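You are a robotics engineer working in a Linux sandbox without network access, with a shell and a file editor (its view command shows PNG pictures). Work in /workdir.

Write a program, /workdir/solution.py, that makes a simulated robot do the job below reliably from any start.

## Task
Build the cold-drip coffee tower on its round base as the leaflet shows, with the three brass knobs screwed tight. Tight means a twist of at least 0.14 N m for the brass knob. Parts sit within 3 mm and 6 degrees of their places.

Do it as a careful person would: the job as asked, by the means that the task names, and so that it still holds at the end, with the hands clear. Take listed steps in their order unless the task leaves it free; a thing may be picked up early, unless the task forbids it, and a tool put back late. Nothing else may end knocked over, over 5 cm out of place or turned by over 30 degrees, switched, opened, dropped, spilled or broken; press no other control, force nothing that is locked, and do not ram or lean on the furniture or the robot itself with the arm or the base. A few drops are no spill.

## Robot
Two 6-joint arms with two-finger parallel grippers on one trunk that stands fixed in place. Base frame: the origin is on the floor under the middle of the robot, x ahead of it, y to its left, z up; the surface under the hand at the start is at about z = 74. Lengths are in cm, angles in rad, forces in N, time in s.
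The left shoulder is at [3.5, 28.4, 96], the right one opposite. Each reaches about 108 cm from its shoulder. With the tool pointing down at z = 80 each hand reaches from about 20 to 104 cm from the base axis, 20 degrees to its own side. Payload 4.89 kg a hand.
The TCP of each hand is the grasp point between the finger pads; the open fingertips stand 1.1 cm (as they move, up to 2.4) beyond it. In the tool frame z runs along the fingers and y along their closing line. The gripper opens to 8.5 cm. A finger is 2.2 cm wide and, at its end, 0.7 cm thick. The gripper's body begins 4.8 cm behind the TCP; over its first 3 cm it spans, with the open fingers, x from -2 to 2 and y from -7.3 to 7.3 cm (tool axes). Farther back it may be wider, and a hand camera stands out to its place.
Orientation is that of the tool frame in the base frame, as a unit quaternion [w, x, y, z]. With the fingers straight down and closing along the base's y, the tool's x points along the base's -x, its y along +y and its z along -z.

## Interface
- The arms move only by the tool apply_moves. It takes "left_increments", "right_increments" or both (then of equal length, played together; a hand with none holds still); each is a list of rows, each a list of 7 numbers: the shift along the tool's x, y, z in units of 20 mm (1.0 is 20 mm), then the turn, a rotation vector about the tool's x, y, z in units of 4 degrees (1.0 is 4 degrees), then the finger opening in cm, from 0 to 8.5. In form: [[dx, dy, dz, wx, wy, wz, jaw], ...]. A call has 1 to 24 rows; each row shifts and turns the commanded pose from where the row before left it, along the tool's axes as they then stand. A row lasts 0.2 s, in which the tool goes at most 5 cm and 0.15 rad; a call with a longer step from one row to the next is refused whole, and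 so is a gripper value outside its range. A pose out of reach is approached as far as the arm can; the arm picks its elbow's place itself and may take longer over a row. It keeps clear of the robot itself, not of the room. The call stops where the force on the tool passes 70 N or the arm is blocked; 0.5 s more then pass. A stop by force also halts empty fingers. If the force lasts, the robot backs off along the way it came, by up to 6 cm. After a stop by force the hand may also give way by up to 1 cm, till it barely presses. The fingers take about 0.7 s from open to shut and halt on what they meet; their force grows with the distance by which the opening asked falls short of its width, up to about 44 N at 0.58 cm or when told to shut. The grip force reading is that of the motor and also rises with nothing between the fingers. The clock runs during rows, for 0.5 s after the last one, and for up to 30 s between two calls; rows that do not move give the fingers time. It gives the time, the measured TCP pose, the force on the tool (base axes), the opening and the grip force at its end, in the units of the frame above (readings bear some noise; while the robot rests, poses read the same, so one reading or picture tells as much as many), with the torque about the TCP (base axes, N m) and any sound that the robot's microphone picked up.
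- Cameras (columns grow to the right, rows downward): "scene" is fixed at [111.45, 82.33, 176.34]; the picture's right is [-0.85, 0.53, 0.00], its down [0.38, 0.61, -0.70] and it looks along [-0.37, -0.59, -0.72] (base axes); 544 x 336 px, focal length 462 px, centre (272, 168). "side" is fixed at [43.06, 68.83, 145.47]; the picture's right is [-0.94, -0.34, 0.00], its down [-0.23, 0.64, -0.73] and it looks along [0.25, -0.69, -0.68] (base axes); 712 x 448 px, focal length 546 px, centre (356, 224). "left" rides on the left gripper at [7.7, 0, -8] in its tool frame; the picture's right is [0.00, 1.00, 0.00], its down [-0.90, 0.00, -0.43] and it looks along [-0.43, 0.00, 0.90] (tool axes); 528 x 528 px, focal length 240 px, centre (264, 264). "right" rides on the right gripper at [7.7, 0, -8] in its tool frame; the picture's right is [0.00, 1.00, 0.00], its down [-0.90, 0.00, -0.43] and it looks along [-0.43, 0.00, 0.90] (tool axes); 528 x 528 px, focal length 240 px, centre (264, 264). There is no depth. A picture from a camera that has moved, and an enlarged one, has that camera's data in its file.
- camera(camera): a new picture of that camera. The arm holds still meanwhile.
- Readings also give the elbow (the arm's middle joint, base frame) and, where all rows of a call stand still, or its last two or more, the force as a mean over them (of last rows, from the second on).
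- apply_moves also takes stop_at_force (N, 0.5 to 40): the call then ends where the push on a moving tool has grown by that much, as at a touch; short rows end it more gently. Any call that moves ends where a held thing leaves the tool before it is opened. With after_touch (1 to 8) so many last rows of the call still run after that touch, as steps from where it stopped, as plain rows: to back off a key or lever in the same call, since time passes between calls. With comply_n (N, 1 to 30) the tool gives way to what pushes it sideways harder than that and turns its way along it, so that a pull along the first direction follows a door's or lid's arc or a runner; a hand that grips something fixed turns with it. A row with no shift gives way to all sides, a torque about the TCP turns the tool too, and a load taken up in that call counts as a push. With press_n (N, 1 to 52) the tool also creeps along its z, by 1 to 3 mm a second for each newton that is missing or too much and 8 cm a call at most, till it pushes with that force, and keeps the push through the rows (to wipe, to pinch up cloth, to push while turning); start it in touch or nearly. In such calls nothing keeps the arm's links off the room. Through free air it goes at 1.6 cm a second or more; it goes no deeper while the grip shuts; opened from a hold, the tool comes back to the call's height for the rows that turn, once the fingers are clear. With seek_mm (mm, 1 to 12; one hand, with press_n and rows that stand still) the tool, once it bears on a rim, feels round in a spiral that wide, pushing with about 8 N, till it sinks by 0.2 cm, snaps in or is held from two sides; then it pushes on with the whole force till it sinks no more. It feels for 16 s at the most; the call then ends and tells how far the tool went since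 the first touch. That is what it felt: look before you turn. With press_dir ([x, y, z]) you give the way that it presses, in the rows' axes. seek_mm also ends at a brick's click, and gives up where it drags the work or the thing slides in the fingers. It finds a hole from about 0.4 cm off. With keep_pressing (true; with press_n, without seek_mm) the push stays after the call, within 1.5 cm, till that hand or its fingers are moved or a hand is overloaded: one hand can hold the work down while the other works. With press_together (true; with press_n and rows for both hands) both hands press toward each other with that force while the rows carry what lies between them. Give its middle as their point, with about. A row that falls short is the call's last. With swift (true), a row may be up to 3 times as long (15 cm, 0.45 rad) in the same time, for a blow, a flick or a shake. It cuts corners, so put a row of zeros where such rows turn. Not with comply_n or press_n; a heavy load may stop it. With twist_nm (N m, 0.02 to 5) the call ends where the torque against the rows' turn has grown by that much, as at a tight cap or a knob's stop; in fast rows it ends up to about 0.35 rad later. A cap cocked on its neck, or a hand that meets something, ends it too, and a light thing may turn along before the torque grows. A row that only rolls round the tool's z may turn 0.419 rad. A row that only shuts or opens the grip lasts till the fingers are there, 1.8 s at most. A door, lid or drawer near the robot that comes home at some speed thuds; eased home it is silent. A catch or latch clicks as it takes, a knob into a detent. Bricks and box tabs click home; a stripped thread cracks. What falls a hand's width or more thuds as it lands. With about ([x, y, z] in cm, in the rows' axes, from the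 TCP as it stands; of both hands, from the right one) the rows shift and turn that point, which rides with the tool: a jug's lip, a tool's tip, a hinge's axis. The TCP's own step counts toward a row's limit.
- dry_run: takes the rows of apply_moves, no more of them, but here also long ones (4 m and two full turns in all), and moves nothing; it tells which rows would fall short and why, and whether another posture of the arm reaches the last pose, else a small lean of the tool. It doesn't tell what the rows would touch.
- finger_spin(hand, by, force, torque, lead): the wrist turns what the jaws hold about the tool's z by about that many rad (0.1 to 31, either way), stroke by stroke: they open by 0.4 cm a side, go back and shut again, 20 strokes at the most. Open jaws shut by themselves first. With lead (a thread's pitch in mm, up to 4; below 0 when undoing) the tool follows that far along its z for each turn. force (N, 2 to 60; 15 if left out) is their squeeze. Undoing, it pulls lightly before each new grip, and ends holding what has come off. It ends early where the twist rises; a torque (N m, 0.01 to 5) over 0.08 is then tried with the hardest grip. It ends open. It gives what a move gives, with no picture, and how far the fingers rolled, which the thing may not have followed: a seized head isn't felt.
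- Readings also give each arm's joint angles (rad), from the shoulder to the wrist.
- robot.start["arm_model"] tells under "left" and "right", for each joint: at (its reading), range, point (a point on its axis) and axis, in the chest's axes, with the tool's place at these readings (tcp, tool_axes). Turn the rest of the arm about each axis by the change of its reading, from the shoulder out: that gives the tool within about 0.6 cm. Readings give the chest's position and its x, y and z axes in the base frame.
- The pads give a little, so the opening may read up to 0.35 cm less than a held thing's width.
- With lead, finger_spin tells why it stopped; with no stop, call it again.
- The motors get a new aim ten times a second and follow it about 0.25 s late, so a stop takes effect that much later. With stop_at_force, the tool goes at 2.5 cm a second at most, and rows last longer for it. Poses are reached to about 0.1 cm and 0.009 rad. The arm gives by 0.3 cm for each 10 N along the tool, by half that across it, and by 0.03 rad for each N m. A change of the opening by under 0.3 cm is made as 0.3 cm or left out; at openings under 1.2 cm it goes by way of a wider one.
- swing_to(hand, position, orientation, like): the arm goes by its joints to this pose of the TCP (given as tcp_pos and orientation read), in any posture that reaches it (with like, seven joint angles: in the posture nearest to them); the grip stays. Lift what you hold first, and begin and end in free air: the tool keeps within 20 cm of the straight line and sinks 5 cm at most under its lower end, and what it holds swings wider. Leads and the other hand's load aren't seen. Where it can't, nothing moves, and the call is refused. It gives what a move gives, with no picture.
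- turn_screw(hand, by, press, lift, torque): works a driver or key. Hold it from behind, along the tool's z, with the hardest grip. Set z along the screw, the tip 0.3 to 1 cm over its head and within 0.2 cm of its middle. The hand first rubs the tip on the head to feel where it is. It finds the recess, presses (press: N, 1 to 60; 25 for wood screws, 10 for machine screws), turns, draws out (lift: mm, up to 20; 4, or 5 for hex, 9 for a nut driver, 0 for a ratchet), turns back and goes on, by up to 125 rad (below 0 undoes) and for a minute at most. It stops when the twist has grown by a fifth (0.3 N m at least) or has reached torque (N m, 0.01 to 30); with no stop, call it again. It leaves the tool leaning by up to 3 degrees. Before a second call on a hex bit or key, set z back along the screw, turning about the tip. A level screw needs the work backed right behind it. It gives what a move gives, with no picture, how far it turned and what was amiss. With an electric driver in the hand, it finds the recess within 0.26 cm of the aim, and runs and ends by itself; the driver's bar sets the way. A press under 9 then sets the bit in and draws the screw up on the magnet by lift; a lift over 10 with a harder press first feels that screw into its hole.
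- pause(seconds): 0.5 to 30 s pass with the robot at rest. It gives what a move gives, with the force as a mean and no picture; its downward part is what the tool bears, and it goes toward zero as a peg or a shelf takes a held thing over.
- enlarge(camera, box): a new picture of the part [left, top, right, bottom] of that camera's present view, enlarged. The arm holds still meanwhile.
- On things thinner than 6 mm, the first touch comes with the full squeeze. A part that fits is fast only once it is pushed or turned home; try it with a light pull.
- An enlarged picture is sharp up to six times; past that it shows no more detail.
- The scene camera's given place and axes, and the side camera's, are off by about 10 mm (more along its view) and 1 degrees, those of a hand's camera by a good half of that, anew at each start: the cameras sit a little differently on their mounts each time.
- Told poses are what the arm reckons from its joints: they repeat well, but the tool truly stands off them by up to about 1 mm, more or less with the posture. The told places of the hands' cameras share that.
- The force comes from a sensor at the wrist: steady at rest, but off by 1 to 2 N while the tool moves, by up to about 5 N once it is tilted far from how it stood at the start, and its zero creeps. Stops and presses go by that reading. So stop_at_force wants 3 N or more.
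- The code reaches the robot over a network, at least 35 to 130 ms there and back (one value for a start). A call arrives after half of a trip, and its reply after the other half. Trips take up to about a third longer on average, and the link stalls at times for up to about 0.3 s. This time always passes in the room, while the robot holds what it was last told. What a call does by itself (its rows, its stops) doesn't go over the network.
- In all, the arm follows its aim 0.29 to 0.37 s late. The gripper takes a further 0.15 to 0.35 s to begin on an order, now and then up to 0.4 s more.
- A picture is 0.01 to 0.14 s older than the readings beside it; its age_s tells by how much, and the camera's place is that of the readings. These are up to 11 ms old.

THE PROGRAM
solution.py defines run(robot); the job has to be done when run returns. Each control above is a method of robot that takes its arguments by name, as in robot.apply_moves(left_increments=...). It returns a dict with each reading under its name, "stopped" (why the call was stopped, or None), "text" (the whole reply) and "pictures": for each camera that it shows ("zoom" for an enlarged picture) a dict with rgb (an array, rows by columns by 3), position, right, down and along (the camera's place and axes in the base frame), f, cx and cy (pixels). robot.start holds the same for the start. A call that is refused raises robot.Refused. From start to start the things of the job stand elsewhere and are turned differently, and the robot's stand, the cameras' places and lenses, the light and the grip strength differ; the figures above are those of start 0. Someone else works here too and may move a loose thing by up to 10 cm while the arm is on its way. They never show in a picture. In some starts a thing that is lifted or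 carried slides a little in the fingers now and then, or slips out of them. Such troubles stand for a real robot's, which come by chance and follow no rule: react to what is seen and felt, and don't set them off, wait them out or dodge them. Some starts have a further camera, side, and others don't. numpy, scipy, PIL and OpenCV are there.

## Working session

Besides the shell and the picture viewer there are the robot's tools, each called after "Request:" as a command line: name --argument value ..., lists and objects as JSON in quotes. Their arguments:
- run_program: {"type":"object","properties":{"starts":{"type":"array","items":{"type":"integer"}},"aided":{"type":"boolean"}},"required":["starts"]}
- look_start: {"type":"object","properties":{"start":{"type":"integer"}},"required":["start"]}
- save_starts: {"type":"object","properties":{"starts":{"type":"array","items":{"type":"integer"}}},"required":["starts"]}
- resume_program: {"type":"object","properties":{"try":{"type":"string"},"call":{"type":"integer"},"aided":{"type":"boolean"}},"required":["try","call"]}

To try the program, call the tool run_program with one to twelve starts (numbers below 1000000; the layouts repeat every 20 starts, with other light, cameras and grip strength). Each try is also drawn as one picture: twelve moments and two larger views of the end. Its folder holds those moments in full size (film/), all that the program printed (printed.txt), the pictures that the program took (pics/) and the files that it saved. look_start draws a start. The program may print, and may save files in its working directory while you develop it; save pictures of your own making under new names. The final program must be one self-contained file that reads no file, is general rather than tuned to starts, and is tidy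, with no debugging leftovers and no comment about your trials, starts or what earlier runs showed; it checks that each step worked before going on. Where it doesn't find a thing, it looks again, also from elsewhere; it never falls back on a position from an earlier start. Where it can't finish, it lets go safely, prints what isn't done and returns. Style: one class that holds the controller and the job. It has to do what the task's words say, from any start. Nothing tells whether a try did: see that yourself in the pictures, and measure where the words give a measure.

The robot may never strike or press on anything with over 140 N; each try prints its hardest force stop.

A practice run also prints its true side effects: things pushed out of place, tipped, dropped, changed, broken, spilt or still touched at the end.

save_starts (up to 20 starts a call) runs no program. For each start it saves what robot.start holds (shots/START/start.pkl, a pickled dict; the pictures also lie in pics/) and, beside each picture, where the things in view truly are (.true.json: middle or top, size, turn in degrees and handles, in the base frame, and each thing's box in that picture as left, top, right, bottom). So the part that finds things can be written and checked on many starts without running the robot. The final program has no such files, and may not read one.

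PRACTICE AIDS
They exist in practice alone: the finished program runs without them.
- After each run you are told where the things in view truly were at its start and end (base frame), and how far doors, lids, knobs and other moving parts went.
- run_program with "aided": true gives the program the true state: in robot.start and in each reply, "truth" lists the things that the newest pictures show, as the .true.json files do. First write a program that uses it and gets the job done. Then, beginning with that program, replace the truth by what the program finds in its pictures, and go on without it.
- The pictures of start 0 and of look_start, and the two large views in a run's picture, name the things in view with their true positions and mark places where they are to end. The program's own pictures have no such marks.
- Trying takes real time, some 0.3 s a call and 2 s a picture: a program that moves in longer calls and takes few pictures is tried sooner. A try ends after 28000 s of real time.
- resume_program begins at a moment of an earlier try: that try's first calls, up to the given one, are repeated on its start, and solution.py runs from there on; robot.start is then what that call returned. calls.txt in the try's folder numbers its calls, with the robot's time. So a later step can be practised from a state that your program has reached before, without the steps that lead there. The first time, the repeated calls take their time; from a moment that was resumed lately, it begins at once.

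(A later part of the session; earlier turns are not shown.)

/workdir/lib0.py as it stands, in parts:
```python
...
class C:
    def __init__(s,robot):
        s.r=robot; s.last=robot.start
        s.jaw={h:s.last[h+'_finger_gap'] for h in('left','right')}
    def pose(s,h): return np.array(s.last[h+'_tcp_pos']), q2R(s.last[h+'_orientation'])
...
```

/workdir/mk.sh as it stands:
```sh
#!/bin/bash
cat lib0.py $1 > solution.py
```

Request:
run_program --starts '[0,21,42,63,84,105,126,147]' --aided true

```text
start 0: the program ran to its end; ended at 46 s after 34 calls; force stops 0; side effects: none; picture: runs/008_start0/film.png
truly, at the start (base frame, cm): tower base middle [72.4, -3.4, 75.2], turned -90.0 degrees; long post middle [65.2, 27.7, 83.2], turned -112.0 degrees; long post middle [62.9, 22.1, 83.2], turned -112.0 degrees; long post middle [60.7, 16.5, 83.2], turned -112.0 degrees; short post middle [59.6, 29.9, 82.4], turned -112.0 degrees; short post middle [57.3, 24.4, 82.4], turned -112.0 degrees; short post middle [55.1, 18.8, 82.4], turned -112.0 degrees; middle shelf middle [87.1, 33.2, 75.7], turned 97.0 degrees; top shelf middle [84.6, -24.0, 75.9], turned -5.0 degrees; cork coaster middle [86.2, 7.4, 74.6], turned 102.0 degrees; drip carafe middle [64.7, -21.1, 77.6], turned 172.0 degrees; funnel lid middle [56.3, -18.1, 74.9], turned 104.0 degrees; brew cylinder middle [63.7, -29.2, 78.3], turned 171.0 degrees; coffee basket middle [65.5, -48.7, 77.3], turned 64.0 degrees; shower disk middle [56.4, -45.4, 74.8], turned 114.0 degrees; water flask middle [88.2, -38.7, 79.0], turned 33.0 degrees
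truly, at the end (base frame, cm): tower base middle [72.4, -3.4, 75.2], turned -90.0 degrees; long post middle [65.2, 27.7, 83.2], turned -112.0 degrees; long post middle [62.9, 22.1, 83.2], turned -112.0 degrees; long post middle [60.7, 16.5, 83.2], turned -112.0 degrees; short post middle [59.6, 29.9, 82.4], turned -112.0 degrees; short post middle [57.3, 24.4, 82.4], turned -112.0 degrees; short post middle [55.1, 18.8, 82.4], turned -112.0 degrees; middle shelf middle [87.1, 33.2, 75.7], turned 97.0 degrees; top shelf middle [84.6, -24.0, 75.9], turned -5.0 degrees; cork coaster middle [86.2, 7.4, 74.6], turned 102.0 degrees; drip carafe middle [64.7, -21.1, 77.6], turned 172.0 degrees; funnel lid middle [56.3, -18.1, 74.9], turned 104.0 degrees; brew cylinder middle [63.7, -29.2, 78.3], turned 171.0 degrees; coffee basket middle [65.5, -48.7, 77.3], turned 64.0 degrees; shower disk middle [56.4, -45.4, 74.8], turned 114.0 degrees; water flask middle [88.2, -38.7, 79.0], turned 33.0 degrees

start 21: the program crashed; ended at 0 s after 1 calls; force stops 0; side effects: none; picture: runs/008_start21/film.png
truly, at the start (base frame, cm): tower base middle [66.4, -1.9, 75.2], turned -103.0 degrees; long post middle [63.7, 31.9, 83.2], turned -102.0 degrees; long post middle [62.4, 26.1, 83.2], turned -102.0 degrees; long post middle [61.2, 20.2, 83.2], turned -102.0 degrees; short post middle [57.8, 33.2, 82.4], turned -102.0 degrees; short post middle [56.6, 27.3, 82.4], turned -102.0 degrees; short post middle [55.3, 21.5, 82.4], turned -102.0 degrees; middle shelf middle [76.2, 26.2, 76.3], turned -105.0 degrees; top shelf middle [75.2, -30.1, 76.0], turned -104.0 degrees; cork coaster middle [83.5, 6.0, 74.6], turned -46.0 degrees; drip carafe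 middle [51.9, -2.8, 77.6], turned -94.0 degrees; funnel lid middle [45.3, -11.2, 74.9], turned 49.0 degrees; brew cylinder middle [52.3, -24.9, 78.3], turned 99.0 degrees; coffee basket middle [43.0, -23.5, 77.3], turned -117.0 degrees; shower disk middle [62.3, -40.9, 74.8], turned 44.0 degrees; water flask middle [47.6, -33.0, 79.0], turned 163.0 degrees
truly, at the end (base frame, cm): tower base middle [66.4, -1.9, 75.2], turned -103.0 degrees; long post middle [63.7, 31.9, 83.2], turned -102.0 degrees; long post middle [62.4, 26.1, 83.2], turned -102.0 degrees; long post middle [61.2, 20.2, 83.2], turned -102.0 degrees; short post middle [57.8, 33.2, 82.4], turned -102.0 degrees; short post middle [56.6, 27.3, 82.4], turned -102.0 degrees; short post middle [55.3, 21.5, 82.4], turned -102.0 degrees; middle shelf middle [76.2, 26.2, 76.3], turned -105.0 degrees; top shelf middle [75.2, -30.1, 76.0], turned -104.0 degrees; cork coaster middle [83.5, 6.0, 74.6], turned -46.0 degrees; drip carafe middle [51.9, -2.8, 77.6], turned -94.0 degrees; funnel lid middle [45.3, -11.2, 74.9], turned 49.0 degrees; brew cylinder middle [52.3, -24.9, 78.3], turned 99.0 degrees; coffee basket middle [43.0, -23.5, 77.3], turned -117.0 degrees; shower disk middle [62.3, -40.9, 74.8], turned 44.0 degrees; water flask middle [47.6, -33.0, 79.0], turned 163.0 degrees
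Traceback (most recent call last):
  File "solution.py", line 82, in run
    c.move('left',[60,y0+30,116],R)
    ~~~~~~^^^^^^^^^^^^^^^^^^^^^^^^^
  File "solution.py", line 63, in move
    s.last=s.r.apply_moves(**{h+'_increments':rows[i:i+24]},**kw)
           ~~~~~~~~~~~~~~~^^^^^^^^^^^^^^^^^^^^^^^^^^^^^^^^^^^^^^^
Refused: 8.53 is not a number from 0 to 8.5

start 42: the program crashed; ended at 0 s after 1 calls; force stops 0; side effects: none; picture: runs/008_start42/film.png
truly, at the start (base frame, cm): tower base middle [67.5, 10.7, 75.2], turned -81.0 degrees; long post middle [59.3, 38.9, 83.2], turned -78.0 degrees; long post middle [60.5, 33.0, 83.2], turned -78.0 degrees; long post middle [61.8, 27.2, 83.2], turned -78.0 degrees; short post middle [53.4, 37.7, 82.4], turned -78.0 degrees; short post middle [54.7, 31.8, 82.4], turned -78.0 degrees; short post middle [55.9, 25.9, 82.4], turned -78.0 degrees; middle shelf middle [77.5, 42.7, 75.8], turned -86.0 degrees; top shelf middle [90.6, -18.7, 76.1], turned -53.0 degrees; cork coaster middle [85.3, -0.9, 74.6], turned 132.0 degrees; drip carafe middle [54.3, 0.7, 77.6], turned 6.0 degrees; funnel lid middle [54.8, -7.7, 74.9], turned -138.0 degrees; brew cylinder middle [70.9, -6.7, 78.3], turned 9.0 degrees; coffee basket middle [58.2, -36.4, 77.3], turned -127.0 degrees; shower disk middle [62.1, -15.8, 74.8], turned 26.0 degrees; water flask middle [67.8, -34.3, 79.0], turned -39.0 degrees
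truly, at the end (base frame, cm): tower base middle [67.5, 10.7, 75.2], turned -81.0 degrees; long post middle [59.3, 38.9, 83.2], turned -78.0 degrees; long post middle [60.5, 33.0, 83.2], turned -78.0 degrees; long post middle [61.8, 27.2, 83.2], turned -78.0 degrees; short post middle [53.4, 37.7, 82.4], turned -78.0 degrees; short post middle [54.7, 31.8, 82.4], turned -78.0 degrees; short post middle [55.9, 25.9, 82.4], turned -78.0 degrees; middle shelf middle [77.5, 42.7, 75.8], turned -86.0 degrees; top shelf middle [90.6, -18.7, 76.1], turned -53.0 degrees; cork coaster middle [85.3, -0.9, 74.6], turned 132.0 degrees; drip carafe middle [54.3, 0.7, 77.6], turned 6.0 degrees; funnel lid middle [54.8, -7.7, 74.9], turned -138.0 degrees; brew cylinder middle [70.9, -6.7, 78.3], turned 9.0 degrees; coffee basket middle [58.2, -36.4, 77.3], turned -127.0 degrees; shower disk middle [62.1, -15.8, 74.8], turned 26.0 degrees; water flask middle [67.8, -34.3, 79.0], turned -39.0 degrees
Traceback (most recent call last):
  File "solution.py", line 82, in run
    c.move('left',[60,y0+30,116],R)
    ~~~~~~^^^^^^^^^^^^^^^^^^^^^^^^^
  File "solution.py", line 63, in move
    s.last=s.r.apply_moves(**{h+'_increments':rows[i:i+24]},**kw)
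           ~~~~~~~~~~~~~~~^^^^^^^^^^^^^^^^^^^^^^^^^^^^^^^^^^^^^^^
Refused: 8.51 is not a number from 0 to 8.5

start 63: the program crashed; ended at 0 s after 1 calls; force stops 0; side effects: none; picture: runs/008_start63/film.png
truly, at the start (base frame, cm): tower base middle [72.3, -2.2, 75.2], turned -75.0 degrees; long post middle [61.4, 26.9, 83.2], turned -80.0 degrees; long post middle [62.4, 21.0, 83.2], turned -80.0 degrees; long post middle [63.5, 15.1, 83.2], turned -80.0 degrees; short post middle [55.5, 25.9, 82.4], turned -80.0 degrees; short post middle [56.5, 20.0, 82.4], turned -80.0 degrees; short post middle [57.6, 14.1, 82.4], turned -80.0 degrees; middle shelf middle [79.5, 31.2, 75.9], turned -180.0 degrees; top shelf middle [86.1, -22.7, 76.3], turned 115.0 degrees; cork coaster middle [91.6, 7.6, 74.6], turned -132.0 degrees; drip carafe middle [70.4, -20.1, 77.6], turned -67.0 degrees; funnel lid middle [71.5, -36.1, 74.9], turned -136.0 degrees; brew cylinder middle [61.8, -23.8, 78.3], turned -128.0 degrees; coffee basket middle [61.3, -37.8, 77.3], turned -162.0 degrees; shower disk middle [80.9, -50.7, 74.8], turned -22.0 degrees; water flask middle [89.1, -41.0, 79.0], turned 49.0 degrees
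truly, at the end (base frame, cm): tower base middle [72.3, -2.2, 75.2], turned -75.0 degrees; long post middle [61.4, 26.9, 83.2], turned -80.0 degrees; long post middle [62.4, 21.0, 83.2], turned -80.0 degrees; long post middle [63.5, 15.1, 83.2], turned -80.0 degrees; short post middle [55.5, 25.9, 82.4], turned -80.0 degrees; short post middle [56.5, 20.0, 82.4], turned -80.0 degrees; short post middle [57.6, 14.1, 82.4], turned -80.0 degrees; middle shelf middle [79.5, 31.2, 75.9], turned -180.0 degrees; top shelf middle [86.1, -22.7, 76.3], turned 115.0 degrees; cork coaster middle [91.6, 7.6, 74.6], turned -132.0 degrees; drip carafe middle [70.4, -20.1, 77.6], turned -67.0 degrees; funnel lid middle [71.5, -36.1, 74.9], turned -136.0 degrees; brew cylinder middle [61.8, -23.8, 78.3], turned -128.0 degrees; coffee basket middle [61.3, -37.8, 77.3], turned -162.0 degrees; shower disk middle [80.9, -50.7, 74.8], turned -22.0 degrees; water flask middle [89.1, -41.0, 79.0], turned 49.0 degrees
Traceback (most recent call last):
  File "solution.py", line 82, in run
    c.move('left',[60,y0+30,116],R)
    ~~~~~~^^^^^^^^^^^^^^^^^^^^^^^^^
  File "solution.py", line 63, in move
    s.last=s.r.apply_moves(**{h+'_increments':rows[i:i+24]},**kw)
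           ~~~~~~~~~~~~~~~^^^^^^^^^^^^^^^^^^^^^^^^^^^^^^^^^^^^^^^
Refused: 8.52 is not a number from 0 to 8.5

start 84: the program crashed; ended at 0 s after 1 calls; force stops 0; side effects: none; picture: runs/008_start84/film.png
truly, at the start (base frame, cm): tower base middle [71.9, 17.1, 75.2], turned -76.0 degrees; long post middle [56.8, 45.6, 83.2], turned -76.0 degrees; long post middle [58.2, 39.7, 83.2], turned -76.0 degrees; long post middle [59.7, 33.9, 83.2], turned -76.0 degrees; short post middle [51.0, 44.1, 82.4], turned -76.0 degrees; short post middle [52.4, 38.3, 82.4], turned -76.0 degrees; short post middle [53.8, 32.5, 82.4], turned -76.0 degrees; middle shelf middle [75.0, 51.0, 75.8], turned -14.0 degrees; top shelf middle [88.5, -5.9, 76.3], turned -99.0 degrees; cork coaster middle [69.4, 32.3, 74.6], turned -79.0 degrees; drip carafe middle [62.3, -3.3, 77.6], turned -90.0 degrees; funnel lid middle [59.2, 7.0, 74.9], turned -97.0 degrees; brew cylinder middle [82.0, -34.6, 78.3], turned -115.0 degrees; coffee basket middle [60.1, -11.9, 77.3], turned -76.0 degrees; shower disk middle [80.5, -25.5, 74.8], turned -62.0 degrees; water flask middle [66.6, -18.1, 79.0], turned 173.0 degrees
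truly, at the end (base frame, cm): tower base middle [71.9, 17.1, 75.2], turned -76.0 degrees; long post middle [56.8, 45.6, 83.2], turned -76.0 degrees; long post middle [58.2, 39.7, 83.2], turned -76.0 degrees; long post middle [59.7, 33.9, 83.2], turned -76.0 degrees; short post middle [51.0, 44.1, 82.4], turned -76.0 degrees; short post middle [52.4, 38.3, 82.4], turned -76.0 degrees; short post middle [53.8, 32.5, 82.4], turned -76.0 degrees; middle shelf middle [75.0, 51.0, 75.8], turned -14.0 degrees; top shelf middle [88.5, -5.9, 76.3], turned -99.0 degrees; cork coaster middle [69.4, 32.3, 74.6], turned -79.0 degrees; drip carafe middle [62.3, -3.3, 77.6], turned -90.0 degrees; funnel lid middle [59.2, 7.0, 74.9], turned -97.0 degrees; brew cylinder middle [82.0, -34.6, 78.3], turned -115.0 degrees; coffee basket middle [60.1, -11.9, 77.3], turned -76.0 degrees; shower disk middle [80.5, -25.5, 74.8], turned -62.0 degrees; water flask middle [66.6, -18.1, 79.0], turned 173.0 degrees
Traceback (most recent call last):
  File "solution.py", line 82, in run
    c.move('left',[60,y0+30,116],R)
    ~~~~~~^^^^^^^^^^^^^^^^^^^^^^^^^
  File "solution.py", line 63, in move
    s.last=s.r.apply_moves(**{h+'_increments':rows[i:i+24]},**kw)
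           ~~~~~~~~~~~~~~~^^^^^^^^^^^^^^^^^^^^^^^^^^^^^^^^^^^^^^^
Refused: 8.53 is not a number from 0 to 8.5

start 105: the program crashed; ended at 0 s after 1 calls; force stops 0; side effects: none; picture: runs/008_start105/film.png
truly, at the start (base frame, cm): tower base middle [58.2, -3.7, 75.2], turned -104.0 degrees; long post middle [53.7, 28.7, 83.2], turned -88.0 degrees; long post middle [53.9, 22.7, 83.2], turned -88.0 degrees; long post middle [54.2, 16.7, 83.2], turned -88.0 degrees; short post middle [47.7, 28.5, 82.4], turned -88.0 degrees; short post middle [47.9, 22.5, 82.4], turned -88.0 degrees; short post middle [48.2, 16.5, 82.4], turned -88.0 degrees; middle shelf middle [75.7, 20.5, 76.2], turned 118.0 degrees; top shelf middle [77.5, -26.4, 75.9], turned -97.0 degrees; cork coaster middle [81.5, -5.5, 74.6], turned 53.0 degrees; drip carafe middle [64.5, -41.9, 77.6], turned -119.0 degrees; funnel lid middle [49.1, -18.9, 74.9], turned -109.0 degrees; brew cylinder middle [55.1, -27.8, 78.3], turned 6.0 degrees; coffee basket middle [45.7, -36.2, 77.3], turned -106.0 degrees; shower disk middle [59.7, -56.9, 74.8], turned 96.0 degrees; water flask middle [54.4, -45.0, 79.0], turned -128.0 degrees
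truly, at the end (base frame, cm): tower base middle [58.2, -3.7, 75.2], turned -104.0 degrees; long post middle [53.7, 28.7, 83.2], turned -88.0 degrees; long post middle [53.9, 22.7, 83.2], turned -88.0 degrees; long post middle [54.2, 16.7, 83.2], turned -88.0 degrees; short post middle [47.7, 28.5, 82.4], turned -88.0 degrees; short post middle [47.9, 22.5, 82.4], turned -88.0 degrees; short post middle [48.2, 16.5, 82.4], turned -88.0 degrees; middle shelf middle [75.7, 20.5, 76.2], turned 118.0 degrees; top shelf middle [77.5, -26.4, 75.9], turned -97.0 degrees; cork coaster middle [81.5, -5.5, 74.6], turned 53.0 degrees; drip carafe middle [64.5, -41.9, 77.6], turned -119.0 degrees; funnel lid middle [49.1, -18.9, 74.9], turned -109.0 degrees; brew cylinder middle [55.1, -27.8, 78.3], turned 6.0 degrees; coffee basket middle [45.7, -36.2, 77.3], turned -106.0 degrees; shower disk middle [59.7, -56.9, 74.8], turned 96.0 degrees; water flask middle [54.4, -45.0, 79.0], turned -128.0 degrees
Traceback (most recent call last):
  File "solution.py", line 82, in run
    c.move('left',[60,y0+30,116],R)
    ~~~~~~^^^^^^^^^^^^^^^^^^^^^^^^^
  File "solution.py", line 63, in move
    s.last=s.r.apply_moves(**{h+'_increments':rows[i:i+24]},**kw)
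           ~~~~~~~~~~~~~~~^^^^^^^^^^^^^^^^^^^^^^^^^^^^^^^^^^^^^^^
Refused: 8.53 is not a number from 0 to 8.5

start 126: the program crashed; ended at 0 s after 1 calls; force stops 0; side effects: none; picture: runs/008_start126/film.png
truly, at the start (base frame, cm): tower base middle [68.2, -17.4, 75.2], turned -105.0 degrees; long post middle [65.9, 14.6, 83.2], turned -93.0 degrees; long post middle [65.6, 8.6, 83.2], turned -93.0 degrees; long post middle [65.3, 2.6, 83.2], turned -93.0 degrees; short post middle [59.9, 14.9, 82.4], turned -93.0 degrees; short post middle [59.6, 8.9, 82.4], turned -93.0 degrees; short post middle [59.3, 2.9, 82.4], turned -93.0 degrees; middle shelf middle [88.7, 5.3, 76.3], turned -126.0 degrees; top shelf middle [76.2, -45.6, 75.8], turned 136.0 degrees; cork coaster middle [85.2, -16.5, 74.6], turned 133.0 degrees; drip carafe middle [57.2, -32.9, 77.6], turned -102.0 degrees; funnel lid middle [48.8, -31.2, 74.9], turned -120.0 degrees; brew cylinder middle [56.1, -43.3, 78.3], turned -102.0 degrees; coffee basket middle [65.0, -63.3, 77.3], turned 168.0 degrees; shower disk middle [48.9, -40.8, 74.8], turned 76.0 degrees; water flask middle [58.1, -53.2, 79.0], turned -102.0 degrees
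truly, at the end (base frame, cm): tower base middle [68.2, -17.4, 75.2], turned -105.0 degrees; long post middle [65.9, 14.6, 83.2], turned -93.0 degrees; long post middle [65.6, 8.6, 83.2], turned -93.0 degrees; long post middle [65.3, 2.6, 83.2], turned -93.0 degrees; short post middle [59.9, 14.9, 82.4], turned -93.0 degrees; short post middle [59.6, 8.9, 82.4], turned -93.0 degrees; short post middle [59.3, 2.9, 82.4], turned -93.0 degrees; middle shelf middle [88.7, 5.3, 76.3], turned -126.0 degrees; top shelf middle [76.2, -45.6, 75.8], turned 136.0 degrees; cork coaster middle [85.2, -16.5, 74.6], turned 133.0 degrees; drip carafe middle [57.2, -32.9, 77.6], turned -102.0 degrees; funnel lid middle [48.8, -31.2, 74.9], turned -120.0 degrees; brew cylinder middle [56.1, -43.3, 78.3], turned -102.0 degrees; coffee basket middle [65.0, -63.3, 77.3], turned 168.0 degrees; shower disk middle [48.9, -40.8, 74.8], turned 76.0 degrees; water flask middle [58.1, -53.2, 79.0], turned -102.0 degrees
Traceback (most recent call last):
  File "solution.py", line 82, in run
    c.move('left',[60,y0+30,116],R)
    ~~~~~~^^^^^^^^^^^^^^^^^^^^^^^^^
  File "solution.py", line 63, in move
    s.last=s.r.apply_moves(**{h+'_increments':rows[i:i+24]},**kw)
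           ~~~~~~~~~~~~~~~^^^^^^^^^^^^^^^^^^^^^^^^^^^^^^^^^^^^^^^
Refused: 8.53 is not a number from 0 to 8.5

start 147: the program crashed; ended at 0 s after 1 calls; force stops 0; side effects: none; picture: runs/008_start147/film.png
truly, at the start (base frame, cm): tower base middle [74.4, 3.6, 75.2], turned -96.0 degrees; long post middle [63.8, 31.2, 83.2], turned -99.0 degrees; long post middle [62.8, 25.3, 83.2], turned -99.0 degrees; long post middle [61.9, 19.4, 83.2], turned -99.0 degrees; short post middle [57.9, 32.2, 82.4], turned -99.0 degrees; short post middle [56.9, 26.3, 82.4], turned -99.0 degrees; short post middle [55.9, 20.4, 82.4], turned -99.0 degrees; middle shelf middle [87.5, 27.0, 76.3], turned -44.0 degrees; top shelf middle [80.7, -36.8, 75.6], turned 152.0 degrees; cork coaster middle [94.4, 19.1, 74.6], turned 152.0 degrees; drip carafe middle [54.0, -22.7, 77.6], turned -168.0 degrees; funnel lid middle [56.7, -12.0, 74.9], turned 66.0 degrees; brew cylinder middle [56.8, -2.8, 78.3], turned -24.0 degrees; coffee basket middle [55.8, -31.9, 77.3], turned 14.0 degrees; shower disk middle [63.2, -40.5, 74.8], turned 48.0 degrees; water flask middle [64.0, -23.2, 79.0], turned -8.0 degrees
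truly, at the end (base frame, cm): tower base middle [74.4, 3.6, 75.2], turned -96.0 degrees; long post middle [63.8, 31.2, 83.2], turned -99.0 degrees; long post middle [62.8, 25.3, 83.2], turned -99.0 degrees; long post middle [61.9, 19.4, 83.2], turned -99.0 degrees; short post middle [57.9, 32.2, 82.4], turned -99.0 degrees; short post middle [56.9, 26.3, 82.4], turned -99.0 degrees; short post middle [55.9, 20.4, 82.4], turned -99.0 degrees; middle shelf middle [87.5, 27.0, 76.3], turned -44.0 degrees; top shelf middle [80.7, -36.8, 75.6], turned 152.0 degrees; cork coaster middle [94.4, 19.1, 74.6], turned 152.0 degrees; drip carafe middle [54.0, -22.7, 77.6], turned -168.0 degrees; funnel lid middle [56.7, -12.0, 74.9], turned 66.0 degrees; brew cylinder middle [56.8, -2.8, 78.3], turned -24.0 degrees; coffee basket middle [55.8, -31.9, 77.3], turned 14.0 degrees; shower disk middle [63.2, -40.5, 74.8], turned 48.0 degrees; water flask middle [64.0, -23.2, 79.0], turned -8.0 degrees
Traceback (most recent call last):
  File "solution.py", line 82, in run
    c.move('left',[60,y0+30,116],R)
    ~~~~~~^^^^^^^^^^^^^^^^^^^^^^^^^
  File "solution.py", line 63, in move
    s.last=s.r.apply_moves(**{h+'_increments':rows[i:i+24]},**kw)
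           ~~~~~~~~~~~~~~~^^^^^^^^^^^^^^^^^^^^^^^^^^^^^^^^^^^^^^^
Refused: 8.51 is not a number from 0 to 8.5
```

```bash
cd /workdir; sed -i "s/s.jaw={h:s.last\[h+'_finger_gap'\] for h in('left','right')}/s.jaw={h:8.5 for h in('left','right')}/" lib0.py; ./mk.sh e5.py
```

```text
(no output)
```

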